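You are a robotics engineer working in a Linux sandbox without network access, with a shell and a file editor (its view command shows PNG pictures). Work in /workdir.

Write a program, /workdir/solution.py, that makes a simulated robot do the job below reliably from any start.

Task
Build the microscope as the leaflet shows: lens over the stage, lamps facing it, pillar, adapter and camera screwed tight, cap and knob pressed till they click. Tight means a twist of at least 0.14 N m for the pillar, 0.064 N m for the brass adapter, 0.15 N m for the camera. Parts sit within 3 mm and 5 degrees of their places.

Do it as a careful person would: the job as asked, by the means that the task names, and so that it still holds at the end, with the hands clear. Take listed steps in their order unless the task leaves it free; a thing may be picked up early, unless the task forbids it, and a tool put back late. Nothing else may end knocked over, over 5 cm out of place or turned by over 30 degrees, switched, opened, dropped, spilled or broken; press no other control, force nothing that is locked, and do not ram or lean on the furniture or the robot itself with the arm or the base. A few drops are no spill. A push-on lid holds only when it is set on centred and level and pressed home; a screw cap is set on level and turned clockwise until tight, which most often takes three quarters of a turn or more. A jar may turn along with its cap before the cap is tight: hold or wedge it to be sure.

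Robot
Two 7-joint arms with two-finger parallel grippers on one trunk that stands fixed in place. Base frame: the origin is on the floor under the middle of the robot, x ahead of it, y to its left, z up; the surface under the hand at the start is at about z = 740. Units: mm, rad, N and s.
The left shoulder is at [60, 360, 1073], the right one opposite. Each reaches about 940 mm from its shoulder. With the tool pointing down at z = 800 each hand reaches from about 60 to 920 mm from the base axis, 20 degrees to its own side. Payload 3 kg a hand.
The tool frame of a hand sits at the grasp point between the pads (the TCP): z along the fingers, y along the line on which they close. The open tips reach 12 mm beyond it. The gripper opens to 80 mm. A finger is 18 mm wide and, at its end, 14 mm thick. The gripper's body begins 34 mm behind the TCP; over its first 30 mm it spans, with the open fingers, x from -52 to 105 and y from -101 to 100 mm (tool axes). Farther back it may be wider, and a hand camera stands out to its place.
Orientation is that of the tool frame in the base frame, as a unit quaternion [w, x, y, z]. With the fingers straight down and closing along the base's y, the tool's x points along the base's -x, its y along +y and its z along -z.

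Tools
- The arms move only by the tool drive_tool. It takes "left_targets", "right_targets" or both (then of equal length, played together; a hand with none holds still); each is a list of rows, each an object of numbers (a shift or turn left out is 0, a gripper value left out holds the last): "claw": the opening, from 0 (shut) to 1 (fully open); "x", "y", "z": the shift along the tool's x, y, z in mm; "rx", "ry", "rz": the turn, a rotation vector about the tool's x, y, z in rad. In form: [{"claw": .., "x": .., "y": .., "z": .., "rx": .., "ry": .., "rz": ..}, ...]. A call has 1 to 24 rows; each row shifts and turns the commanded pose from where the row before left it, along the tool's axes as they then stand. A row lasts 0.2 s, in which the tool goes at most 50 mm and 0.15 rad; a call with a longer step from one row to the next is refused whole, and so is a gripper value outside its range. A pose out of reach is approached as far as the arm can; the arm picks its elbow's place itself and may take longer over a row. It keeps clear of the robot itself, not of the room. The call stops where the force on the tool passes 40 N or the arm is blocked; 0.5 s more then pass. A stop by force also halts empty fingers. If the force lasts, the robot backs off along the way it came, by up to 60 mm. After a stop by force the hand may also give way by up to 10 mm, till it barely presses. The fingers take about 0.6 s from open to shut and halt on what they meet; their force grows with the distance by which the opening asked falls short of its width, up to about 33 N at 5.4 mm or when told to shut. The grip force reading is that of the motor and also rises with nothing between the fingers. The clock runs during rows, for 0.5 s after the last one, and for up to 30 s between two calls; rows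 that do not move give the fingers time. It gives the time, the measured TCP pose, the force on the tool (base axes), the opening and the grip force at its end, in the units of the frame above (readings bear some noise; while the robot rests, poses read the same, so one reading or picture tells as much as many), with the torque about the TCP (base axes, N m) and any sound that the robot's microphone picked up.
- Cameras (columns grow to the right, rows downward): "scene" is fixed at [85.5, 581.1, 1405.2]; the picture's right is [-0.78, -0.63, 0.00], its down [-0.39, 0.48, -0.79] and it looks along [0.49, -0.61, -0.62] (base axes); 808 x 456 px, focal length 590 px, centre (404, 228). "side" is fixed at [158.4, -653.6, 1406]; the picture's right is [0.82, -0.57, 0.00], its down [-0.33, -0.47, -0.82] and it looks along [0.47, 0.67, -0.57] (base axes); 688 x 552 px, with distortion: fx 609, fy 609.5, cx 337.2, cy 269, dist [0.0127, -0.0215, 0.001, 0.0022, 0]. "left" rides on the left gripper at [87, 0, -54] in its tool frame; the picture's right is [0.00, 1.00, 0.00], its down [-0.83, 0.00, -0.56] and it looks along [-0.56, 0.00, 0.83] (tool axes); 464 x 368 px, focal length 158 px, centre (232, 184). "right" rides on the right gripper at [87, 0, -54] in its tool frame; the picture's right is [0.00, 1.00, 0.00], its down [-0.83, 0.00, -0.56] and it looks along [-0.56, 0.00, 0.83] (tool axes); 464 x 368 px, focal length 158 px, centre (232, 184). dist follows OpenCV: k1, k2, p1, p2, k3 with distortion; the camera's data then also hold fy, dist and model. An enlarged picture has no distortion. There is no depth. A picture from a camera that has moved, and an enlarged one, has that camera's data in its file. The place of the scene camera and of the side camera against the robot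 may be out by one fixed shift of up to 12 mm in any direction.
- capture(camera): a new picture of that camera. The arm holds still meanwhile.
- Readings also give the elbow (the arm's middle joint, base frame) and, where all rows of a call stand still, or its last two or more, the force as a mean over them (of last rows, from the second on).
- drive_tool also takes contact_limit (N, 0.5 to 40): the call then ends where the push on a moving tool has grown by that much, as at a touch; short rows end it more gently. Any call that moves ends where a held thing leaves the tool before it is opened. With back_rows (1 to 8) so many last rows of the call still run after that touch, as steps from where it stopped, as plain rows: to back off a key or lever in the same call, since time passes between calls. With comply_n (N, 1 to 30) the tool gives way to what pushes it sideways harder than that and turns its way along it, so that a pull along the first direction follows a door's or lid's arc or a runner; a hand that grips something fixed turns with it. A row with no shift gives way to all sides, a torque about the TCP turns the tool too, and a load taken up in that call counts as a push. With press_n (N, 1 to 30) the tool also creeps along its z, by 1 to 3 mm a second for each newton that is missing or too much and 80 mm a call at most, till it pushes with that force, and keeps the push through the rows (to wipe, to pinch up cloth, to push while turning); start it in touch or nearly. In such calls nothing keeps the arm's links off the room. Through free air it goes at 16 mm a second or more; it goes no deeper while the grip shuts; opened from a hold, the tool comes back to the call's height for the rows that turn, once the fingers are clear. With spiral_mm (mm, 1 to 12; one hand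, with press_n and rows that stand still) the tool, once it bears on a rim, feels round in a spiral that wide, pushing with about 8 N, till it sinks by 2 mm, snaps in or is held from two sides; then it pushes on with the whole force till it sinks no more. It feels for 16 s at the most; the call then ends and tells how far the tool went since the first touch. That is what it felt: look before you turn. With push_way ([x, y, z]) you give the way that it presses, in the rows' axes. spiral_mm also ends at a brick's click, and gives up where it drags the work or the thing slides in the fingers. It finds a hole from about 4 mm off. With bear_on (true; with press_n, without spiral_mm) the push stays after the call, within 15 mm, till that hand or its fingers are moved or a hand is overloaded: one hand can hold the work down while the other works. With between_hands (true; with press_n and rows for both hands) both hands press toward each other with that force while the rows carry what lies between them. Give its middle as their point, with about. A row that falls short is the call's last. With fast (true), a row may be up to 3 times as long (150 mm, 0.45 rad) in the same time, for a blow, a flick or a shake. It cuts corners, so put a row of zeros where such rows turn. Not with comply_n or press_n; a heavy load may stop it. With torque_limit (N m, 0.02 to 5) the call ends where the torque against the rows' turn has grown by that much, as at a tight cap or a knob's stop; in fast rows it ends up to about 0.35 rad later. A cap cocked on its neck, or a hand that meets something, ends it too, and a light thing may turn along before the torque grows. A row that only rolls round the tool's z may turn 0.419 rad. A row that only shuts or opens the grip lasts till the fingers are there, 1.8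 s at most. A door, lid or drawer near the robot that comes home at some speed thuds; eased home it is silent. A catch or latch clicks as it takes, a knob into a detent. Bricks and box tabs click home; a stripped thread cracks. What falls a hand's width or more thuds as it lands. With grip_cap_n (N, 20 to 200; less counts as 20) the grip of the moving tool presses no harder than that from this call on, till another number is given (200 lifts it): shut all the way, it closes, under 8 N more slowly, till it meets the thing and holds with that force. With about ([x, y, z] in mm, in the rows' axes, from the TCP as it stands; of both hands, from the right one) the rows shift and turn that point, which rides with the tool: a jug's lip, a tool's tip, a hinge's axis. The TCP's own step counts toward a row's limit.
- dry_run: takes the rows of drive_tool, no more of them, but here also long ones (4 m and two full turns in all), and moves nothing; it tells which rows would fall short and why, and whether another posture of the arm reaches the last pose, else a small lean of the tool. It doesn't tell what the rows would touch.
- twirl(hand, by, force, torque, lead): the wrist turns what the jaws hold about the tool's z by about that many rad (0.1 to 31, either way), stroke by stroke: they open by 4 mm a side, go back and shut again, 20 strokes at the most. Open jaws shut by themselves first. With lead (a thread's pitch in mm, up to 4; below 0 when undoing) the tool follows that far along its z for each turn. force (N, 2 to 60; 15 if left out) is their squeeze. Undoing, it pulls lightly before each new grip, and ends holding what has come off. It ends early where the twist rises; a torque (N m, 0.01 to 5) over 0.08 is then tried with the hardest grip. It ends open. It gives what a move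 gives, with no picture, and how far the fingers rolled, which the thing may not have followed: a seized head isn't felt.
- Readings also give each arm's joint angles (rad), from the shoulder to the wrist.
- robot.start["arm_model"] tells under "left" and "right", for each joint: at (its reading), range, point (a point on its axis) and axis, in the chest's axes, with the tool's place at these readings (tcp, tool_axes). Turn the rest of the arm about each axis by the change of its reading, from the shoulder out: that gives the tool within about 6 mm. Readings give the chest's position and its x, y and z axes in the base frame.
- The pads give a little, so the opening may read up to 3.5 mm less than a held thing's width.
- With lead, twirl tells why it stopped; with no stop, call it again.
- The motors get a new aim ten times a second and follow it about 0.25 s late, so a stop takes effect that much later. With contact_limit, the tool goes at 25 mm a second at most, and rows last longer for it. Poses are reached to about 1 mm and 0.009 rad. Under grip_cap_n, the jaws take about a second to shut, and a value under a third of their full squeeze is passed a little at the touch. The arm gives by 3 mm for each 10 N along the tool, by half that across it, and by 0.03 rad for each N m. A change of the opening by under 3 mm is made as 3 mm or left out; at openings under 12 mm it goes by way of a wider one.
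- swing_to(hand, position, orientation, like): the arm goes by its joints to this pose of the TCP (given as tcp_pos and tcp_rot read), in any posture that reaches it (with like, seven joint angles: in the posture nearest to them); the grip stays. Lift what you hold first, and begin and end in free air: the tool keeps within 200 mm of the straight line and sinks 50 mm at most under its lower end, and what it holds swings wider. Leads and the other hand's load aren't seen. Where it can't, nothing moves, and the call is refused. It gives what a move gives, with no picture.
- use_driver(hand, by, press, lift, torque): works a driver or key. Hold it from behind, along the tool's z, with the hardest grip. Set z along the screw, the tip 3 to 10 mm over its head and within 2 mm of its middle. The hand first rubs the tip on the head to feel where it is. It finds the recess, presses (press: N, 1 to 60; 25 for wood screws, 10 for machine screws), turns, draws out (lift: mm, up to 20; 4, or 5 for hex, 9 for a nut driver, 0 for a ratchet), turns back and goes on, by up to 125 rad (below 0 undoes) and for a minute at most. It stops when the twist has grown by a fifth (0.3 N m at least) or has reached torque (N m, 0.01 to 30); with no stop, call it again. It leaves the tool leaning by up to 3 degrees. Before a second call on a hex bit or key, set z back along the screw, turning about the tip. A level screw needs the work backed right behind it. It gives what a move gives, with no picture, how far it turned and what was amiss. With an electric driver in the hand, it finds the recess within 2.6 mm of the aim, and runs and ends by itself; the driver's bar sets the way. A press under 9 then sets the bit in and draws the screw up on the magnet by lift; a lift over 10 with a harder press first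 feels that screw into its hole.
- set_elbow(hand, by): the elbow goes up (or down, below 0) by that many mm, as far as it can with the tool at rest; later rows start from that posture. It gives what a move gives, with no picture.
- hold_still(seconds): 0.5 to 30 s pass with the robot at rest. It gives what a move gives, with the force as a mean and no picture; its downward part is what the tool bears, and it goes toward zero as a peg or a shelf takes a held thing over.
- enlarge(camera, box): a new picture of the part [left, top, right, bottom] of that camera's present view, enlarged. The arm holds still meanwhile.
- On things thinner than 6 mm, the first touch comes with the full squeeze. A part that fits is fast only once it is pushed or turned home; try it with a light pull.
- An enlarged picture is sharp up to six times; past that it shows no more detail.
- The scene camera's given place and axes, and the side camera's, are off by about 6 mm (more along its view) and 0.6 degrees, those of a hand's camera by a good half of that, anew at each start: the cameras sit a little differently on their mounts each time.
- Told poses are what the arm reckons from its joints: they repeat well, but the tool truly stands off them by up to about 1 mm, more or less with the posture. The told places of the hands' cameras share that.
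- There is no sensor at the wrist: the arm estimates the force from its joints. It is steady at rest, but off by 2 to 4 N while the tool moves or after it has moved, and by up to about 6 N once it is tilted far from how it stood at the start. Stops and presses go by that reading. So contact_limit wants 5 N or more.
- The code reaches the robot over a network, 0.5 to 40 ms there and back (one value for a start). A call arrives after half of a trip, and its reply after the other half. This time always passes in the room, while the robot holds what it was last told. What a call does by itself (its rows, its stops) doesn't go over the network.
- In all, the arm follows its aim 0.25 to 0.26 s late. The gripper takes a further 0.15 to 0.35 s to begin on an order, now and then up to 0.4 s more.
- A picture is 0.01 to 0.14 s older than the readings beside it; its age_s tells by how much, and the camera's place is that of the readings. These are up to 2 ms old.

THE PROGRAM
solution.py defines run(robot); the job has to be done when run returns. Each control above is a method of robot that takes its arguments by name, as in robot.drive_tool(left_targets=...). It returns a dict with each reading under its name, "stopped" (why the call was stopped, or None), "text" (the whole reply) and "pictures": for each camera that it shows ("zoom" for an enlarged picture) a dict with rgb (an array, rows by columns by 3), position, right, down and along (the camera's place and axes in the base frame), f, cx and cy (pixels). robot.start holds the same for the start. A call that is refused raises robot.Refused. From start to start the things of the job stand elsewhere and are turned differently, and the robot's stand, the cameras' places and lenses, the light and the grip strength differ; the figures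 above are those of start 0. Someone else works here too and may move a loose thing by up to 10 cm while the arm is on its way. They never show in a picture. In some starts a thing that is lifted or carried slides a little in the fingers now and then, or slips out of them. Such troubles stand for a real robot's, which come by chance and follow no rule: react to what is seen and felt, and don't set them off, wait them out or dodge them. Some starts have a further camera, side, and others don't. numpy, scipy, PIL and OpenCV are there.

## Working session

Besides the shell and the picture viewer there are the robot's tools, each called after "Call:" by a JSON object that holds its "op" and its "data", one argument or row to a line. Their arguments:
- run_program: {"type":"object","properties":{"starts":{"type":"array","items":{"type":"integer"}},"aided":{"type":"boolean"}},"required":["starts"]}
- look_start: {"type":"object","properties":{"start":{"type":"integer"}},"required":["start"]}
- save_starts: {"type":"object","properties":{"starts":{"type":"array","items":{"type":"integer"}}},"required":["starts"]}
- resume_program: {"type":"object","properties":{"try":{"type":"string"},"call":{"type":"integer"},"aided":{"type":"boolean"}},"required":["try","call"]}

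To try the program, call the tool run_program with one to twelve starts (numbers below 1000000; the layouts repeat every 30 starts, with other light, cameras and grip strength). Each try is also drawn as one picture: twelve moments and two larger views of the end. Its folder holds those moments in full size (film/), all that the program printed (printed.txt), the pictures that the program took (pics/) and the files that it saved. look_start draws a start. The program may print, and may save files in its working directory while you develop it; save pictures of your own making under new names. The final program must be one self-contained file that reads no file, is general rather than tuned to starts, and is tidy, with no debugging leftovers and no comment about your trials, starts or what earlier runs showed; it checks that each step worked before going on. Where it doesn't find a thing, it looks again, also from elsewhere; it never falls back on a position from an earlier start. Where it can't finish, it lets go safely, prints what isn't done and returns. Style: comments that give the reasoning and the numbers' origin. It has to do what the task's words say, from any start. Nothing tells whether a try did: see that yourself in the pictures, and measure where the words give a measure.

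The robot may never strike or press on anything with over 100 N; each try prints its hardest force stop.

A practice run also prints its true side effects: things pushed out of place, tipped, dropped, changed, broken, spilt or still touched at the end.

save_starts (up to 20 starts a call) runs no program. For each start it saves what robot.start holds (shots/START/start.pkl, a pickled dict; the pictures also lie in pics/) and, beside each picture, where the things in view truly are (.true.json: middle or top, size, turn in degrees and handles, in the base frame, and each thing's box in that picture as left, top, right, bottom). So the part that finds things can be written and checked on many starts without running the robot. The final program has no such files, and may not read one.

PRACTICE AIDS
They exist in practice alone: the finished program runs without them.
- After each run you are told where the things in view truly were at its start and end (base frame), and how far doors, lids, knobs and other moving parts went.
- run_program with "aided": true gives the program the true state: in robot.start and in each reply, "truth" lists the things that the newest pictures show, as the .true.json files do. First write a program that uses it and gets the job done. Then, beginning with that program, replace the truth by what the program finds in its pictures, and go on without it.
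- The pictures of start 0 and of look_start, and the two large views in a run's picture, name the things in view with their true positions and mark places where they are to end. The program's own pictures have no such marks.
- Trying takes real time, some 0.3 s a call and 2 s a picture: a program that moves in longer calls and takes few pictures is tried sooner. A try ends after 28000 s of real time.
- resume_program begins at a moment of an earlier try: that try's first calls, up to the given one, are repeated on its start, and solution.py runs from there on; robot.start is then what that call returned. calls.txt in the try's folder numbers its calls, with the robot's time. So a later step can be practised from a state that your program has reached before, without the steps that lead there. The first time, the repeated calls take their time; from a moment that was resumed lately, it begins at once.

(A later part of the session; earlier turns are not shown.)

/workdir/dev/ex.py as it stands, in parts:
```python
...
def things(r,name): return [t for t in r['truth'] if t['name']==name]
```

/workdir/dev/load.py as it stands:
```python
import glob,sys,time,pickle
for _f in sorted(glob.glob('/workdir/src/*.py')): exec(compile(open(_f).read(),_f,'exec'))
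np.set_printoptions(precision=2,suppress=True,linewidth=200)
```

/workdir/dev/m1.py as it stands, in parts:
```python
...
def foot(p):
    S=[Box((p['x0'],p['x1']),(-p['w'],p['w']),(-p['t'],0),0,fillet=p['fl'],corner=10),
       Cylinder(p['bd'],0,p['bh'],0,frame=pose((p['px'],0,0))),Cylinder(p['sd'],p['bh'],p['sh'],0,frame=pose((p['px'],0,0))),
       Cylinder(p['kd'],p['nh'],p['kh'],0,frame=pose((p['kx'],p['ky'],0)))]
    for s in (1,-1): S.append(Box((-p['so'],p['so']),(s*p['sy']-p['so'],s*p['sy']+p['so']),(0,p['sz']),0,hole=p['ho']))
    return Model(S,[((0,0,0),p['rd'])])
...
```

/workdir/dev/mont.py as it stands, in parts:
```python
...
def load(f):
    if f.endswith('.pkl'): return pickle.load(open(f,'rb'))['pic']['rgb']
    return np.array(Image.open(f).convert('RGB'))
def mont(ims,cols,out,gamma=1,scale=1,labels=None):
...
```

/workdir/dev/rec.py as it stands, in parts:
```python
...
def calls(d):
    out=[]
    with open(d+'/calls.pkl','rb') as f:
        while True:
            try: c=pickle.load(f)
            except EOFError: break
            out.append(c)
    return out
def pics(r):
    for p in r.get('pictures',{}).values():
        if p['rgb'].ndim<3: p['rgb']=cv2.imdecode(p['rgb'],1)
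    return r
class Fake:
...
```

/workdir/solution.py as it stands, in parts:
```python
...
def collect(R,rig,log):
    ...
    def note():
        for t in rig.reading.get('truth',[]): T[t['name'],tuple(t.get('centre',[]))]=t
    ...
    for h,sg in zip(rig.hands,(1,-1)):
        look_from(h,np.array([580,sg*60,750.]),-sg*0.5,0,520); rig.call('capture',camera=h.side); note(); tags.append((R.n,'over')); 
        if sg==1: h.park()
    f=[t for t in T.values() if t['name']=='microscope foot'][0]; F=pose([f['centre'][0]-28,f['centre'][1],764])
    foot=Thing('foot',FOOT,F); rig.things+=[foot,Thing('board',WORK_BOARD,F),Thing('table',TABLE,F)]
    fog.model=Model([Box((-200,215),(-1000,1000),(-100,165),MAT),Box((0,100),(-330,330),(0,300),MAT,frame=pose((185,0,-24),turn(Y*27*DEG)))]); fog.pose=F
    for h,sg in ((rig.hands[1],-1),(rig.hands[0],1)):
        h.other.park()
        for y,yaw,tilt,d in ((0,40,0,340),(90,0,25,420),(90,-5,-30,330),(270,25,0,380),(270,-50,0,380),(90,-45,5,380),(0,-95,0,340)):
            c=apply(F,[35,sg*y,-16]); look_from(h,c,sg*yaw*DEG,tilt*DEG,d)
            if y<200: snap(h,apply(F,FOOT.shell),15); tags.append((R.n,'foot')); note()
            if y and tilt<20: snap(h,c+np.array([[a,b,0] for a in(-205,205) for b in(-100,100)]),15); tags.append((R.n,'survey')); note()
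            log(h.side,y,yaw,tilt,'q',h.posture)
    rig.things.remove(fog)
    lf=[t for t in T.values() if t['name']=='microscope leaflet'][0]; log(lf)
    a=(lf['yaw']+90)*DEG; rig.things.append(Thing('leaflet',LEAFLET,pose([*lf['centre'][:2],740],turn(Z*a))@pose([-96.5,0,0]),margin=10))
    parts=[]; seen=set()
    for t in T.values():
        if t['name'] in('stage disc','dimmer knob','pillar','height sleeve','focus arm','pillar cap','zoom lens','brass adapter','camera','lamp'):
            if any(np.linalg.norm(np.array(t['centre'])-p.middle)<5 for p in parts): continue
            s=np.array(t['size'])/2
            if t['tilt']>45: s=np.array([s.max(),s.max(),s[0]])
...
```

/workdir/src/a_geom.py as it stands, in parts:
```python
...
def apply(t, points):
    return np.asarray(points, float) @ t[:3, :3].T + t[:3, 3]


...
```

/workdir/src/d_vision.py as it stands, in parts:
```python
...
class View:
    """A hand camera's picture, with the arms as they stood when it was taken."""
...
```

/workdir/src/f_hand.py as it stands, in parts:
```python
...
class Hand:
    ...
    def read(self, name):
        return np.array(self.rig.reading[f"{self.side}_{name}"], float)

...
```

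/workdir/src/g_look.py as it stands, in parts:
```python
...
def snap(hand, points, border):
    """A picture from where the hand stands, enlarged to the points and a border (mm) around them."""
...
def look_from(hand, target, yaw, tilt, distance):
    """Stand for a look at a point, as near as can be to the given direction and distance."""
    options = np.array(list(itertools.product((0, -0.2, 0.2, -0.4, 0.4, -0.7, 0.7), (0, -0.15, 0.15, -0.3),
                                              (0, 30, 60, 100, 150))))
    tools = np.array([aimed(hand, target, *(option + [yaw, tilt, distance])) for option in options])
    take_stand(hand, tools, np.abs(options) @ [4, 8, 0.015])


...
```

Call:
{"op": "run_program", "data": {
  "starts": [37,38],
  "aided": true
}}

```text
start 37: the program ran to its end; ended at 157 s after 134 calls; force stops 0; side effects: none; picture: runs/025_start37/film.png
truly, at the start (base frame, mm): stage disc middle [543.0, 125.0, 761.0], turned -90.0 degrees; lamp middle [585.0, -164.0, 757.0], turned 21.0 degrees; lamp middle [475.0, -275.0, 749.0], turned -12.0 degrees; height sleeve middle [855.0, 200.0, 757.0], turned -87.0 degrees; focus arm middle [629.0, 200.0, 765.0], turned -90.0 degrees; zoom lens middle [805.0, -66.0, 767.0], turned 142.0 degrees; dimmer knob middle [587.0, 304.0, 753.0], turned 175.0 degrees; pillar middle [743.0, 115.0, 837.0], turned -90.0 degrees; pillar cap middle [729.0, -224.0, 755.0], turned -10.0 degrees; brass adapter middle [808.0, -260.0, 762.0], turned -142.0 degrees; camera middle [505.0, -97.0, 771.0], turned -80.0 degrees; microscope foot middle [658.0, -15.0, 764.0], turned -90.0 degrees; microscope work board middle [643.0, -15.0, 751.0], turned -90.0 degrees
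truly, at the end (base frame, mm): stage disc middle [543.0, 125.0, 761.0], turned -90.0 degrees; lamp middle [585.0, -164.0, 757.0], turned 21.0 degrees; lamp middle [475.0, -275.0, 749.0], turned -12.0 degrees; height sleeve middle [855.0, 200.0, 757.0], turned -87.0 degrees; focus arm middle [646.0, 139.0, 765.0], turned -97.0 degrees; zoom lens middle [805.0, -66.0, 767.0], turned 142.0 degrees; dimmer knob middle [587.0, 304.0, 753.0], turned 175.0 degrees; pillar middle [743.0, 115.0, 837.0], turned -90.0 degrees; pillar cap middle [729.0, -224.0, 755.0], turned -10.0 degrees; brass adapter middle [808.0, -260.0, 762.0], turned -142.0 degrees; camera middle [505.0, -97.0, 771.0], turned -80.0 degrees; small flat plug middle [866.0, -384.0, 744.0], turned -90.0 degrees; white charging lead middle [767.0, -410.0, 742.0]; wide plug middle [867.0, -436.0, 744.0], turned -90.0 degrees; silver phone middle [1001.0, -405.0, 772.0], turned -90.0 degrees; round pin plug middle [870.0, -508.0, 744.0], turned -90.0 degrees

start 38: the program ran to its end; ended at 159 s after 134 calls; force stops 0; side effects: none; picture: runs/025_start38/film.png
truly, at the start (base frame, mm): stage disc middle [443.0, 275.0, 761.0], turned -90.0 degrees; lamp middle [629.0, -17.0, 757.0], turned -37.0 degrees; lamp middle [617.0, -97.0, 757.0], turned 87.0 degrees; height sleeve middle [678.0, 336.0, 783.0], turned 44.0 degrees; focus arm middle [529.0, 350.0, 765.0], turned -90.0 degrees; zoom lens middle [748.0, 50.0, 763.0], turned 102.0 degrees; dimmer knob middle [508.0, 425.0, 756.0], turned -10.0 degrees; pillar middle [643.0, 265.0, 837.0], turned -90.0 degrees; pillar cap middle [734.0, -169.0, 747.0], turned -46.0 degrees; brass adapter middle [760.0, -96.0,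 758.0], turned -14.0 degrees; camera middle [394.0, 77.0, 771.0], turned 30.0 degrees; microscope foot middle [558.0, 135.0, 764.0], turned -90.0 degrees; microscope work board middle [543.0, 135.0, 751.0], turned -90.0 degrees; white charging lead middle [667.0, -260.0, 742.0]; small flat plug middle [766.0, -234.0, 744.0], turned -90.0 degrees; microscope leaflet middle [879.0, 25.0, 873.0], turned -91.0 degrees
truly, at the end (base frame, mm): stage disc middle [443.0, 275.0, 761.0], turned -90.0 degrees; lamp middle [629.0, -17.0, 757.0], turned -37.0 degrees; lamp middle [617.0, -97.0, 757.0], turned 87.0 degrees; height sleeve middle [678.0, 336.0, 783.0], turned 44.0 degrees; focus arm middle [529.0, 350.0, 765.0], turned -90.0 degrees; zoom lens middle [748.0, 50.0, 763.0], turned 102.0 degrees; dimmer knob middle [508.0, 425.0, 756.0], turned -10.0 degrees; pillar middle [643.0, 265.0, 837.0], turned -90.0 degrees; pillar cap middle [734.0, -169.0, 747.0], turned -46.0 degrees; brass adapter middle [760.0, -96.0, 758.0], turned -14.0 degrees; camera middle [394.0, 77.0, 771.0], turned 30.0 degrees; microscope leaflet middle [879.0, 25.0, 873.0], turned -91.0 degrees; small flat plug middle [766.0, -234.0, 744.0], turned -90.0 degrees; silver phone middle [901.0, -255.0, 772.0], turned -90.0 degrees; wide plug middle [767.0, -286.0, 744.0], turned -90.0 degrees; white charging lead middle [667.0, -260.0, 742.0]
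```

```bash
cd /workdir; tail -n 12 runs/025*/log.txt | cut -c1-220
```

```text
==> runs/025_start37/log.txt <==
[25 t31] right 270 -50 0 q [ 0.04  0.   -0.08  2.24 -0.    0.91 -0.92]
[29 t33] right 90 -45 5 q [ 0.2  -0.02  0.09  2.32  0.07  0.77 -0.55]
[32 t36] right 0 -95 0 q [ 0.22  0.43  0.17  1.73 -0.09  0.99 -1.23]
[38 t45] left 0 40 0 q [ 0.54  0.52  0.19  1.6  -0.1   1.03  1.46]
[41 t50] left 90 0 25 q [ 0.45 -0.29  0.3   2.78 -0.59  0.37  1.27]
[46 t55] left 90 -5 -30 q [0.28 0.67 0.18 1.28 0.01 1.55 0.36]
[49 t58] left 270 25 0 q [ 0.23 -0.02  0.08  2.26  0.01  0.9   0.74]
[52 t62] left 270 -50 0 q [ 0.08  0.   -0.07  2.24 -0.    0.89 -0.86]
[56 t66] left 90 -45 5 q [ 0.24  0.01  0.09  2.29  0.05  0.77 -0.49]
[59 t69] left 0 -95 0 q [ 0.26  0.47  0.18  1.67 -0.1   1.   -1.19]
[59 t69] {'name': 'microscope leaflet', 'centre': [989.0, 43.0, 873.0], 'size': [420.0, 193.0, 265.0], 'yaw': -102.0, 'tilt': 0, 'foot_top_z': [740.0, 1005.0]}
[134 t157] done cpu 5.9902744189999995

==> runs/025_start38/log.txt <==
[25 t29] right 270 -50 0 q [ 0.21 -0.23  0.08  2.5   0.02  0.88 -0.59]
[29 t32] right 90 -45 5 q [ 0.35 -0.09  0.29  2.4   0.05  0.74 -0.18]
[32 t35] right 0 -95 0 q [ 0.44  0.4   0.24  1.79 -0.12  0.97 -0.93]
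[38 t44] left 0 40 0 q [ 0.31  0.03  0.3   2.3  -0.01  0.81  1.31]
[41 t47] left 90 0 25 q [ 0.28 -0.66  0.15  2.86  0.06  0.81  0.37]
[45 t51] left 90 -5 -30 q [0.18 0.39 0.06 1.71 0.05 1.56 0.14]
[48 t54] left 270 25 0 q [-0.   -0.4   0.02  2.66  0.01  0.88  0.45]
[51 t58] left 270 -50 0 q [-0.21 -0.22 -0.12  2.49 -0.03  0.87 -1.18]
[55 t61] left 90 -45 5 q [ 0.04 -0.37  0.02  2.69  0.1   0.76 -0.8 ]
[58 t64] left 0 -95 0 q [ 0.17  0.07  0.06  2.25 -0.    0.82 -1.43]
[58 t64] {'name': 'microscope leaflet', 'centre': [879.0, 25.0, 873.0], 'size': [420.0, 193.0, 265.0], 'yaw': -91.0, 'tilt': 0, 'foot_top_z': [740.0, 1005.0]}
[134 t159] done cpu 6.807067644
```

```bash
cd /workdir; cat > dev/data.py <<'E'
"""load a collection run"""
import sys; sys.path.insert(0,'/workdir/dev'); exec(open('/workdir/dev/load.py').read())
from rec import *
from mont import mont
def dataset(d):
    C=calls(d); rig=Rig(Fake(C[0][2])); tags,T=pickle.load(open(d+'/tags.pkl','rb')); tg={t[0]:t[1:] for t in tags}; out=[]; n=0
    for name,args,r in C[1:]:
        if 'refused' in r: continue
        n+=1; rig.reading.update(r)
        if n in tg:
            h=rig.hands[args['camera']=='right']; v=View(list(pics(r)['pictures'].values())[0],h); v.tag=tg[n]; v.truth=r.get('truth',[]); out.append(v)
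    return rig,out,T
E
python3 - <<'E'
exec(open('dev/data.py').read())
rig,V,T=dataset('runs/025_start38')
mont([v.rgb for v in V if v.tag[0] in('over','survey')]+[v.rgb for v in V if v.tag[0]=='foot'][:6],4,'pics/a.png',scale=0.75)
E
```

```text
(no output)
```

View /workdir/pics/a.png

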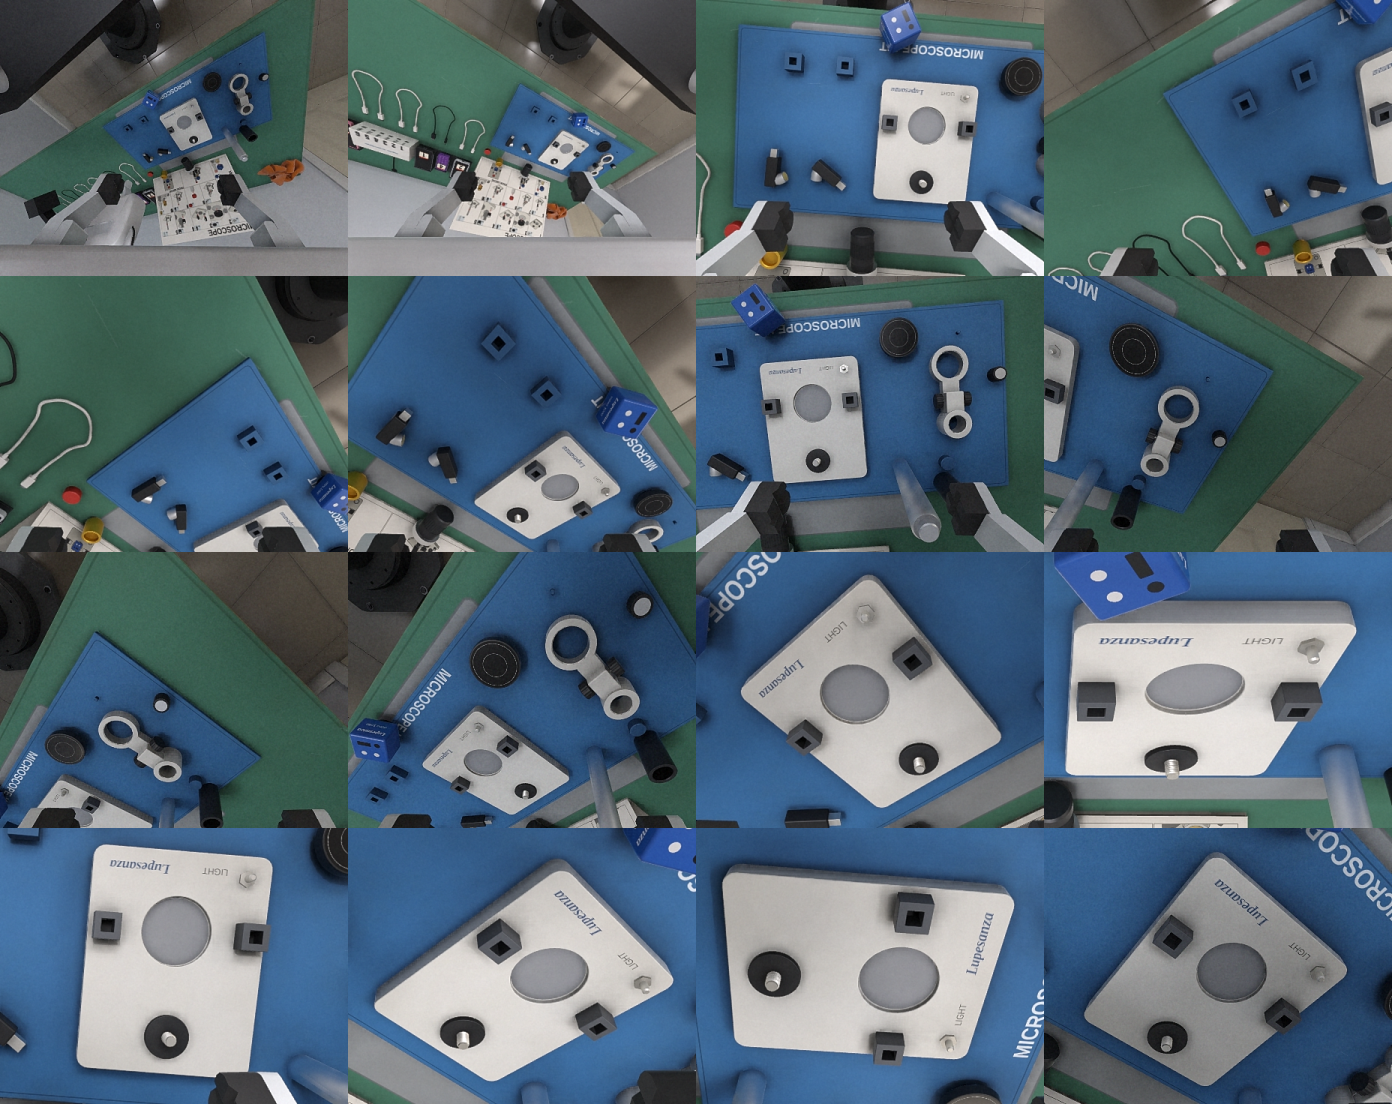

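```bash
cd /workdir; python3 - <<'E'
s=open('solution.py').read()
a=s.index("        for y,yaw,tilt,d in"); b=s.index("    rig.things.remove(fog)")
s=s[:a]+"""        for yaw,tilt,d in ((40,0,340),(0,25,400),(0,-30,320),(-45,10,340),(-95,0,340)):
            look_from(h,foot.middle,sg*yaw*DEG,tilt*DEG,d); snap(h,apply(F,FOOT.shell),15); tags.append((R.n,'foot')); note()
            if tilt==25: snap(h,apply(F,[[x,y,z] for x,z in((200,-24),(380,240)) for y in(-310,310)]),0); tags.append((R.n,'leaflet')); note()
        for yaw,cells in ((-45,((-70,90),(-70,270),(145,270),(145,90))),(25,((145,90),(145,270),(-70,270),(-70,90)))):
            for x,y in cells:
                c=apply(F,[x,sg*y,-10]); look_from(h,c,sg*yaw*DEG,-8*DEG,340)
                snap(h,c+np.array([[a,b,0] for a in(-110,110) for b in(-100,100)]),0); tags.append((R.n,'survey')); note()
"""+s[b:]
open('solution.py','w').write(s)
E
```

```text
(no output)
```

Call:
{"op": "run_program", "data": {
  "starts": [31,34,39,44,46,52,54,56,57,59],
  "aided": true
}}

```text
start 31: the program ran to its end; ended at 188 s after 166 calls; force stops 0; side effects: none; picture: runs/026_start31/film.png
truly, at the start (base frame, mm): stage disc middle [443.0, 225.0, 761.0], turned -90.0 degrees; lamp middle [377.0, -46.0, 754.0], turned -127.0 degrees; lamp middle [683.0, -186.0, 757.0], turned 105.0 degrees; height sleeve middle [657.0, 329.0, 783.0], turned -23.0 degrees; focus arm middle [530.0, 300.0, 765.0], turned -90.0 degrees; zoom lens middle [750.0, 24.0, 773.0], turned 24.0 degrees; dimmer knob middle [514.0, 375.0, 756.0], turned -165.0 degrees; pillar middle [643.0, 215.0, 837.0], turned -90.0 degrees; pillar cap middle [402.0, -216.0, 755.0], turned -155.0 degrees; brass adapter middle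 [708.0, -243.0, 758.0], turned 173.0 degrees; camera middle [570.0, -43.0, 771.0], turned 34.0 degrees; microscope foot middle [558.0, 85.0, 764.0], turned -90.0 degrees; microscope work board middle [543.0, 85.0, 751.0], turned -90.0 degrees; white charging lead middle [667.0, -310.0, 742.0]; microscope leaflet middle [874.0, 65.0, 873.0], turned -90.0 degrees; small flat plug middle [766.0, -284.0, 744.0], turned -90.0 degrees
truly, at the end (base frame, mm): stage disc middle [443.0, 225.0, 761.0], turned -90.0 degrees; lamp middle [377.0, -46.0, 754.0], turned -127.0 degrees; lamp middle [683.0, -186.0, 757.0], turned 105.0 degrees; height sleeve middle [657.0, 329.0, 783.0], turned -23.0 degrees; focus arm middle [530.0, 300.0, 765.0], turned -90.0 degrees; zoom lens middle [750.0, 24.0, 773.0], turned 24.0 degrees; dimmer knob middle [514.0, 375.0, 756.0], turned -165.0 degrees; pillar middle [643.0, 215.0, 837.0], turned -90.0 degrees; pillar cap middle [402.0, -216.0, 755.0], turned -155.0 degrees; brass adapter middle [708.0, -243.0, 758.0], turned 173.0 degrees; camera middle [570.0, -43.0, 771.0], turned 34.0 degrees; microscope leaflet middle [874.0, 65.0, 873.0], turned -90.0 degrees; microscope foot middle [558.0, 85.0, 764.0], turned -90.0 degrees; microscope work board middle [543.0, 85.0, 751.0], turned -90.0 degrees; small flat plug middle [766.0, -284.0, 744.0], turned -90.0 degrees; white charging lead middle [667.0, -310.0, 742.0]

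start 34: the program ran to its end; ended at 192 s after 166 calls; force stops 0; side effects: none; picture: runs/026_start34/film.png
truly, at the start (base frame, mm): stage disc middle [443.0, 125.0, 761.0], turned -90.0 degrees; lamp middle [479.0, -132.0, 757.0], turned 17.0 degrees; lamp middle [408.0, -301.0, 757.0], turned 7.0 degrees; height sleeve middle [711.0, 196.0, 775.0], turned 135.0 degrees; focus arm middle [557.0, 236.0, 765.0], turned 21.0 degrees; zoom lens middle [744.0, -146.0, 763.0], turned -91.0 degrees; dimmer knob middle [413.0, 255.0, 756.0], turned 31.0 degrees; pillar middle [643.0, 115.0, 837.0], turned -90.0 degrees; pillar cap middle [616.0, -315.0, 755.0], turned 169.0 degrees; brass adapter middle [643.0, -220.0, 766.0], turned -90.0 degrees; camera middle [396.0, -43.0, 771.0], turned -140.0 degrees; white charging lead middle [667.0, -410.0, 742.0]; small flat plug middle [766.0, -384.0, 744.0], turned -90.0 degrees; wide plug middle [767.0, -436.0, 744.0], turned -90.0 degrees; black charging lead middle [667.0, -534.0, 742.0]; microscope foot middle [558.0, -15.0, 764.0], turned -90.0 degrees
truly, at the end (base frame, mm): stage disc middle [443.0, 125.0, 761.0], turned -90.0 degrees; lamp middle [479.0, -132.0, 757.0], turned 17.0 degrees; lamp middle [408.0, -301.0, 757.0], turned 7.0 degrees; height sleeve middle [711.0, 196.0, 775.0], turned 135.0 degrees; focus arm middle [557.0, 236.0, 765.0], turned 21.0 degrees; zoom lens middle [744.0, -146.0, 763.0], turned -91.0 degrees; dimmer knob middle [413.0, 255.0, 756.0], turned 31.0 degrees; pillar middle [643.0, 115.0, 837.0], turned -90.0 degrees; pillar cap middle [616.0, -315.0, 755.0], turned 169.0 degrees; brass adapter middle [643.0, -220.0, 766.0], turned -90.0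 degrees; camera middle [396.0, -43.0, 771.0], turned -140.0 degrees; microscope leaflet middle [891.0, 27.0, 873.0], turned -79.0 degrees; microscope foot middle [558.0, -15.0, 764.0], turned -90.0 degrees; microscope work board middle [543.0, -15.0, 751.0], turned -90.0 degrees; small flat plug middle [766.0, -384.0, 744.0], turned -90.0 degrees; white charging lead middle [667.0, -410.0, 742.0]

start 39: the program ran to its end; ended at 200 s after 169 calls; force stops 0; side effects: none; picture: runs/026_start39/film.png
truly, at the start (base frame, mm): stage disc middle [493.0, 125.0, 761.0], turned -90.0 degrees; lamp middle [471.0, 54.0, 757.0], turned 58.0 degrees; lamp middle [506.0, -230.0, 780.0], turned 0.0 degrees; height sleeve middle [799.0, 238.0, 757.0], turned 86.0 degrees; focus arm middle [579.0, 200.0, 765.0], turned -90.0 degrees; zoom lens middle [464.0, -55.0, 784.0], turned 25.0 degrees; dimmer knob middle [599.0, 257.0, 756.0], turned -108.0 degrees; pillar middle [693.0, 115.0, 837.0], turned -90.0 degrees; pillar cap middle [695.0, -334.0, 752.0], turned -63.0 degrees; brass adapter middle [784.0, -330.0, 758.0], turned 168.0 degrees; camera middle [716.0, -183.0, 771.0], turned 64.0 degrees; microscope foot middle [608.0, -15.0, 764.0], turned -90.0 degrees; microscope work board middle [593.0, -15.0, 751.0], turned -90.0 degrees; white charging lead middle [717.0, -410.0, 742.0]; microscope leaflet middle [867.0, -27.0, 873.0], turned -89.0 degrees; black charging lead middle [718.0, -534.0, 742.0]
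truly, at the end (base frame, mm): stage disc middle [493.0, 125.0, 761.0], turned -90.0 degrees; lamp middle [471.0, 54.0, 757.0], turned 58.0 degrees; lamp middle [506.0, -230.0, 780.0], turned 0.0 degrees; height sleeve middle [799.0, 238.0, 757.0], turned 86.0 degrees; focus arm middle [605.0, 141.0, 765.0], turned -95.0 degrees; zoom lens middle [464.0, -55.0, 784.0], turned 25.0 degrees; dimmer knob middle [599.0, 257.0, 756.0], turned -108.0 degrees; pillar middle [693.0, 115.0, 837.0], turned -90.0 degrees; pillar cap middle [695.0, -334.0, 752.0], turned -63.0 degrees; brass adapter middle [784.0, -330.0, 758.0], turned 168.0 degrees; camera middle [716.0, -183.0, 771.0], turned 64.0 degrees; small flat plug middle [816.0, -384.0, 744.0], turned -90.0 degrees; white charging lead middle [717.0, -410.0, 742.0]; wide plug middle [817.0, -436.0, 744.0], turned -90.0 degrees; silver phone middle [951.0, -405.0, 772.0], turned -90.0 degrees; round pin plug middle [820.0, -508.0, 744.0], turned -90.0 degrees

start 44: the program ran to its end; ended at 197 s after 165 calls; force stops 0; side effects: none; picture: runs/026_start44/film.png
truly, at the start (base frame, mm): stage disc middle [493.0, 125.0, 761.0], turned -90.0 degrees; lamp middle [547.0, -158.0, 757.0], turned 64.0 degrees; lamp middle [471.0, -245.0, 757.0], turned 11.0 degrees; height sleeve middle [793.0, 264.0, 758.0], turned 91.0 degrees; focus arm middle [516.0, 276.0, 765.0], turned 10.0 degrees; zoom lens middle [718.0, -152.0, 784.0], turned -11.0 degrees; dimmer knob middle [630.0, 256.0, 756.0], turned -43.0 degrees; pillar middle [693.0, 115.0, 837.0], turned -90.0 degrees; pillar cap middle [748.0, -275.0, 753.0], turned -175.0 degrees; brass adapter middle [677.0, -313.0, 766.0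], turned 106.0 degrees; camera middle [467.0, -65.0, 771.0], turned 117.0 degrees; microscope foot middle [608.0, -15.0, 764.0], turned -90.0 degrees; microscope work board middle [593.0, -15.0, 751.0], turned -90.0 degrees; white charging lead middle [717.0, -410.0, 742.0]
truly, at the end (base frame, mm): stage disc middle [493.0, 125.0, 761.0], turned -90.0 degrees; lamp middle [547.0, -158.0, 757.0], turned 64.0 degrees; lamp middle [471.0, -245.0, 757.0], turned 11.0 degrees; height sleeve middle [793.0, 264.0, 758.0], turned 91.0 degrees; focus arm middle [516.0, 276.0, 765.0], turned 10.0 degrees; zoom lens middle [718.0, -152.0, 784.0], turned -11.0 degrees; dimmer knob middle [630.0, 256.0, 756.0], turned -43.0 degrees; pillar middle [693.0, 115.0, 837.0], turned -90.0 degrees; pillar cap middle [748.0, -275.0, 753.0], turned -175.0 degrees; brass adapter middle [677.0, -313.0, 766.0], turned 106.0 degrees; camera middle [467.0, -65.0, 771.0], turned 117.0 degrees; small flat plug middle [816.0, -384.0, 744.0], turned -90.0 degrees; white charging lead middle [717.0, -410.0, 742.0]; wide plug middle [817.0, -436.0, 744.0], turned -90.0 degrees; silver phone middle [951.0, -405.0, 772.0], turned -90.0 degrees; round pin plug middle [820.0, -508.0, 744.0], turned -90.0 degrees

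start 46: the program ran to its end; ended at 191 s after 168 calls; force stops 0; side effects: none; picture: runs/026_start46/film.png
truly, at the start (base frame, mm): stage disc middle [493.0, 175.0, 761.0], turned -90.0 degrees; lamp middle [461.0, 38.0, 757.0], turned 74.0 degrees; lamp middle [436.0, -191.0, 770.0], turned 54.0 degrees; height sleeve middle [777.0, 266.0, 775.0], turned -40.0 degrees; focus arm middle [579.0, 250.0, 765.0], turned -90.0 degrees; zoom lens middle [688.0, -116.0, 784.0], turned 85.0 degrees; dimmer knob middle [469.0, 362.0, 751.0], turned -1.0 degrees; pillar middle [693.0, 165.0, 837.0], turned -90.0 degrees; pillar cap middle [670.0, -198.0, 755.0], turned 158.0 degrees; brass adapter middle [781.0, -227.0, 757.0], turned -97.0 degrees; camera middle [550.0, -91.0, 771.0], turned -46.0 degrees; white charging lead middle [717.0, -360.0, 742.0]; small flat plug middle [816.0, -334.0, 744.0], turned -90.0 degrees; microscope foot middle [608.0, 35.0, 764.0], turned -90.0 degrees; microscope work board middle [593.0, 35.0, 751.0], turned -90.0 degrees; wide plug middle [817.0, -386.0, 744.0], turned -90.0 degrees
truly, at the end (base frame, mm): stage disc middle [493.0, 175.0, 761.0], turned -90.0 degrees; lamp middle [461.0, 38.0, 757.0], turned 74.0 degrees; lamp middle [436.0, -191.0, 770.0], turned 54.0 degrees; height sleeve middle [777.0, 266.0, 775.0], turned -40.0 degrees; focus arm middle [579.0, 250.0, 765.0], turned -90.0 degrees; zoom lens middle [688.0, -116.0, 784.0], turned 85.0 degrees; dimmer knob middle [469.0, 362.0, 751.0], turned -1.0 degrees; pillar middle [693.0, 165.0, 837.0], turned -90.0 degrees; pillar cap middle [670.0, -198.0, 755.0], turned 158.0 degrees; brass adapter middle [781.0, -227.0,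 757.0], turned -97.0 degrees; camera middle [550.0, -91.0, 771.0], turned -46.0 degrees; small flat plug middle [816.0, -334.0, 744.0], turned -90.0 degrees; white charging lead middle [717.0, -360.0, 742.0]; wide plug middle [817.0, -386.0, 744.0], turned -90.0 degrees; silver phone middle [951.0, -355.0, 772.0], turned -90.0 degrees; round pin plug middle [820.0, -458.0, 744.0], turned -90.0 degrees

start 52: the program ran to its end; ended at 197 s after 170 calls; force stops 0; side effects: none; picture: runs/026_start52/film.png
truly, at the start (base frame, mm): stage disc middle [443.0, 225.0, 761.0], turned -90.0 degrees; lamp middle [437.0, -18.0, 757.0], turned -81.0 degrees; lamp middle [383.0, -159.0, 770.0], turned -44.0 degrees; height sleeve middle [752.0, 311.0, 757.0], turned -89.0 degrees; focus arm middle [563.0, 278.0, 765.0], turned -1.0 degrees; zoom lens middle [747.0, 81.0, 763.0], turned -99.0 degrees; dimmer knob middle [490.0, 367.0, 756.0], turned -53.0 degrees; pillar middle [643.0, 215.0, 837.0], turned -90.0 degrees; pillar cap middle [627.0, -140.0, 755.0], turned -35.0 degrees; brass adapter middle [708.0, -221.0, 762.0], turned 161.0 degrees; camera middle [710.0, 27.0, 767.0], turned -136.0 degrees; microscope foot middle [558.0, 85.0, 764.0], turned -90.0 degrees; microscope work board middle [543.0, 85.0, 751.0], turned -90.0 degrees; white charging lead middle [667.0, -310.0, 742.0]; small flat plug middle [766.0, -284.0, 744.0], turned -90.0 degrees; wide plug middle [767.0, -336.0, 744.0], turned -90.0 degrees
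truly, at the end (base frame, mm): stage disc middle [443.0, 225.0, 761.0], turned -90.0 degrees; lamp middle [437.0, -18.0, 757.0], turned -81.0 degrees; lamp middle [383.0, -159.0, 770.0], turned -44.0 degrees; height sleeve middle [752.0, 311.0, 757.0], turned -89.0 degrees; focus arm middle [563.0, 278.0, 765.0], turned -1.0 degrees; zoom lens middle [747.0, 81.0, 763.0], turned -99.0 degrees; dimmer knob middle [490.0, 367.0, 756.0], turned -53.0 degrees; pillar middle [643.0, 215.0, 837.0], turned -90.0 degrees; pillar cap middle [627.0, -140.0, 755.0], turned -35.0 degrees; brass adapter middle [708.0, -221.0, 762.0], turned 161.0 degrees; camera middle [710.0, 27.0, 767.0], turned -136.0 degrees; microscope leaflet middle [895.0, 92.0, 873.0], turned -77.0 degrees; microscope foot middle [558.0, 85.0, 764.0], turned -90.0 degrees; microscope work board middle [543.0, 85.0, 751.0], turned -90.0 degrees; small flat plug middle [766.0, -284.0, 744.0], turned -90.0 degrees; white charging lead middle [667.0, -310.0, 742.0]

start 54: the program ran to its end; ended at 186 s after 166 calls; force stops 0; side effects: none; picture: runs/026_start54/film.png
truly, at the start (base frame, mm): stage disc middle [543.0, 75.0, 761.0], turned -90.0 degrees; lamp middle [534.0, -76.0, 757.0], turned -75.0 degrees; lamp middle [752.0, -279.0, 757.0], turned -91.0 degrees; height sleeve middle [755.0, 167.0, 783.0], turned 178.0 degrees; focus arm middle [638.0, 213.0, 765.0], turned -47.0 degrees; zoom lens middle [517.0, -172.0, 784.0], turned -112.0 degrees; dimmer knob middle [473.0, 145.0, 751.0], turned -89.0 degrees; pillar middle [743.0, 65.0, 837.0], turned -90.0 degrees; pillar cap middle [827.0, -394.0, 747.0], turned 167.0 degrees; brass adapter middle [825.0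, -316.0, 758.0], turned 16.0 degrees; camera middle [842.0, -220.0, 762.0], turned 18.0 degrees; microscope foot middle [658.0, -65.0, 764.0], turned -90.0 degrees; microscope work board middle [643.0, -65.0, 751.0], turned -90.0 degrees
truly, at the end (base frame, mm): stage disc middle [543.0, 75.0, 761.0], turned -90.0 degrees; lamp middle [534.0, -76.0, 757.0], turned -75.0 degrees; lamp middle [752.0, -279.0, 757.0], turned -91.0 degrees; height sleeve middle [755.0, 167.0, 783.0], turned 178.0 degrees; focus arm middle [638.0, 213.0, 765.0], turned -47.0 degrees; zoom lens middle [517.0, -172.0, 784.0], turned -112.0 degrees; dimmer knob middle [473.0, 145.0, 751.0], turned -89.0 degrees; pillar middle [743.0, 65.0, 837.0], turned -90.0 degrees; pillar cap middle [827.0, -394.0, 747.0], turned 167.0 degrees; brass adapter middle [825.0, -316.0, 758.0], turned 16.0 degrees; camera middle [842.0, -220.0, 762.0], turned 18.0 degrees; microscope leaflet middle [972.0, -33.0, 873.0], turned -90.0 degrees; microscope foot middle [658.0, -65.0, 764.0], turned -90.0 degrees; small flat plug middle [866.0, -434.0, 744.0], turned -90.0 degrees; microscope work board middle [643.0, -65.0, 751.0], turned -90.0 degrees; white charging lead middle [767.0, -460.0, 742.0]

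start 56: the program ran to its end; ended at 194 s after 168 calls; force stops 0; side effects: none; picture: runs/026_start56/film.png
truly, at the start (base frame, mm): stage disc middle [493.0, 175.0, 761.0], turned -90.0 degrees; lamp middle [526.0, -75.0, 757.0], turned 38.0 degrees; lamp middle [442.0, -242.0, 757.0], turned -85.0 degrees; height sleeve middle [799.0, 276.0, 758.0], turned -84.0 degrees; focus arm middle [641.0, 338.0, 765.0], turned -149.0 degrees; zoom lens middle [707.0, -83.0, 784.0], turned -81.0 degrees; dimmer knob middle [475.0, 365.0, 751.0], turned -170.0 degrees; pillar middle [693.0, 165.0, 837.0], turned -90.0 degrees; pillar cap middle [668.0, -182.0, 755.0], turned -113.0 degrees; brass adapter middle [761.0, -224.0, 762.0], turned 79.0 degrees; camera middle [432.0, 43.0, 768.0], turned 57.0 degrees; microscope foot middle [608.0, 35.0, 764.0], turned -90.0 degrees; white charging lead middle [717.0, -360.0, 742.0]; microscope work board middle [593.0, 35.0, 751.0], turned -90.0 degrees; small flat plug middle [816.0, -334.0, 744.0], turned -90.0 degrees; wide plug middle [817.0, -386.0, 744.0], turned -90.0 degrees
truly, at the end (base frame, mm): stage disc middle [493.0, 175.0, 761.0], turned -90.0 degrees; lamp middle [526.0, -75.0, 757.0], turned 38.0 degrees; lamp middle [442.0, -242.0, 757.0], turned -85.0 degrees; height sleeve middle [799.0, 276.0, 758.0], turned -84.0 degrees; focus arm middle [641.0, 338.0, 765.0], turned -149.0 degrees; zoom lens middle [707.0, -83.0, 784.0], turned -81.0 degrees; dimmer knob middle [475.0, 365.0, 751.0], turned -170.0 degrees; pillar middle [693.0, 165.0, 837.0], turned -90.0 degrees; pillar cap middle [668.0, -182.0, 755.0], turned -113.0 degrees; brass adapter middle [761.0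, -224.0, 762.0], turned 79.0 degrees; camera middle [432.0, 43.0, 768.0], turned 57.0 degrees; small flat plug middle [816.0, -334.0, 744.0], turned -90.0 degrees; white charging lead middle [717.0, -360.0, 742.0]; wide plug middle [817.0, -386.0, 744.0], turned -90.0 degrees; silver phone middle [951.0, -355.0, 772.0], turned -90.0 degrees; round pin plug middle [820.0, -458.0, 744.0], turned -90.0 degrees

start 57: the program ran to its end; ended at 185 s after 162 calls; force stops 0; side effects: none; picture: runs/026_start57/film.png
truly, at the start (base frame, mm): stage disc middle [543.0, 125.0, 761.0], turned -90.0 degrees; lamp middle [482.0, -160.0, 754.0], turned 92.0 degrees; lamp middle [478.0, -213.0, 770.0], turned 103.0 degrees; height sleeve middle [740.0, 269.0, 783.0], turned -7.0 degrees; focus arm middle [636.0, 245.0, 765.0], turned 31.0 degrees; zoom lens middle [758.0, -162.0, 784.0], turned -87.0 degrees; dimmer knob middle [545.0, 280.0, 756.0], turned -113.0 degrees; pillar middle [743.0, 115.0, 837.0], turned -90.0 degrees; pillar cap middle [779.0, -316.0, 755.0], turned 142.0 degrees; brass adapter middle [460.0, -268.0, 757.0], turned -87.0 degrees; camera middle [626.0, -168.0, 771.0], turned -125.0 degrees; microscope foot middle [658.0, -15.0, 764.0], turned -90.0 degrees; microscope work board middle [643.0, -15.0, 751.0], turned -90.0 degrees; white charging lead middle [767.0, -410.0, 742.0]
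truly, at the end (base frame, mm): stage disc middle [543.0, 125.0, 761.0], turned -90.0 degrees; lamp middle [482.0, -160.0, 754.0], turned 92.0 degrees; lamp middle [478.0, -213.0, 770.0], turned 103.0 degrees; height sleeve middle [740.0, 269.0, 783.0], turned -7.0 degrees; focus arm middle [636.0, 245.0, 765.0], turned 31.0 degrees; zoom lens middle [758.0, -162.0, 784.0], turned -87.0 degrees; dimmer knob middle [545.0, 280.0, 756.0], turned -113.0 degrees; pillar middle [743.0, 115.0, 837.0], turned -90.0 degrees; pillar cap middle [779.0, -316.0, 755.0], turned 142.0 degrees; brass adapter middle [460.0, -268.0, 757.0], turned -87.0 degrees; camera middle [626.0, -168.0, 771.0], turned -125.0 degrees; white charging lead middle [767.0, -410.0, 742.0]; small flat plug middle [866.0, -384.0, 744.0], turned -90.0 degrees; wide plug middle [867.0, -436.0, 744.0], turned -90.0 degrees; round pin plug middle [870.0, -508.0, 744.0], turned -90.0 degrees; black charging lead middle [768.0, -534.0, 742.0]

start 59: the program ran to its end; ended at 205 s after 170 calls; force stops 0; side effects: none; picture: runs/026_start59/film.png
truly, at the start (base frame, mm): stage disc middle [493.0, 175.0, 761.0], turned -90.0 degrees; lamp middle [441.0, -112.0, 757.0], turned 95.0 degrees; lamp middle [724.0, -291.0, 770.0], turned -177.0 degrees; height sleeve middle [707.0, 289.0, 783.0], turned 103.0 degrees; focus arm middle [579.0, 250.0, 765.0], turned -90.0 degrees; zoom lens middle [790.0, 88.0, 773.0], turned 128.0 degrees; dimmer knob middle [547.0, 338.0, 756.0], turned -142.0 degrees; pillar middle [693.0, 165.0, 837.0], turned -90.0 degrees; pillar cap middle [438.0, -244.0, 753.0], turned -138.0 degrees; brass adapter middle [787.0, -227.0, 758.0],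 turned -8.0 degrees; camera middle [562.0, -95.0, 771.0], turned 167.0 degrees; white charging lead middle [717.0, -360.0, 742.0]; microscope foot middle [608.0, 35.0, 764.0], turned -90.0 degrees; microscope work board middle [593.0, 35.0, 751.0], turned -90.0 degrees; small flat plug middle [816.0, -334.0, 744.0], turned -90.0 degrees; wide plug middle [817.0, -386.0, 744.0], turned -90.0 degrees
truly, at the end (base frame, mm): stage disc middle [493.0, 175.0, 761.0], turned -90.0 degrees; lamp middle [441.0, -112.0, 757.0], turned 95.0 degrees; lamp middle [724.0, -291.0, 770.0], turned -177.0 degrees; height sleeve middle [707.0, 289.0, 783.0], turned 103.0 degrees; focus arm middle [579.0, 250.0, 765.0], turned -90.0 degrees; zoom lens middle [790.0, 88.0, 773.0], turned 128.0 degrees; dimmer knob middle [547.0, 338.0, 756.0], turned -142.0 degrees; pillar middle [693.0, 165.0, 837.0], turned -90.0 degrees; pillar cap middle [438.0, -244.0, 753.0], turned -138.0 degrees; brass adapter middle [787.0, -227.0, 758.0], turned -8.0 degrees; camera middle [562.0, -95.0, 771.0], turned 167.0 degrees; small flat plug middle [816.0, -334.0, 744.0], turned -90.0 degrees; white charging lead middle [717.0, -360.0, 742.0]; wide plug middle [817.0, -386.0, 744.0], turned -90.0 degrees; silver phone middle [951.0, -355.0, 772.0], turned -90.0 degrees; round pin plug middle [820.0, -458.0, 744.0], turned -90.0 degrees
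```

```bash
cd /workdir; tail -qn 1 runs/026*/log.txt | cut -c1-220; python3 - <<'E'
exec(open('dev/data.py').read())
rig,V,T=dataset('runs/026_start52')
mont([v.rgb for v in V if v.tag[0] in('leaflet','survey')],6,'pics/a.png',scale=0.55)
E
```

```text
[166 t188] done cpu 5.983094111000001
[166 t192] done cpu 6.366941668000001
[169 t200] done cpu 6.441772998
[165 t197] done cpu 6.258911317
[168 t191] done cpu 6.1713318390000005
[170 t197] done cpu 7.629276513999999
[166 t186] done cpu 6.092757991
[168 t194] done cpu 6.384127149999999
[162 t184] done cpu 5.89610759
[170 t205] done cpu 6.1634979450000005
```

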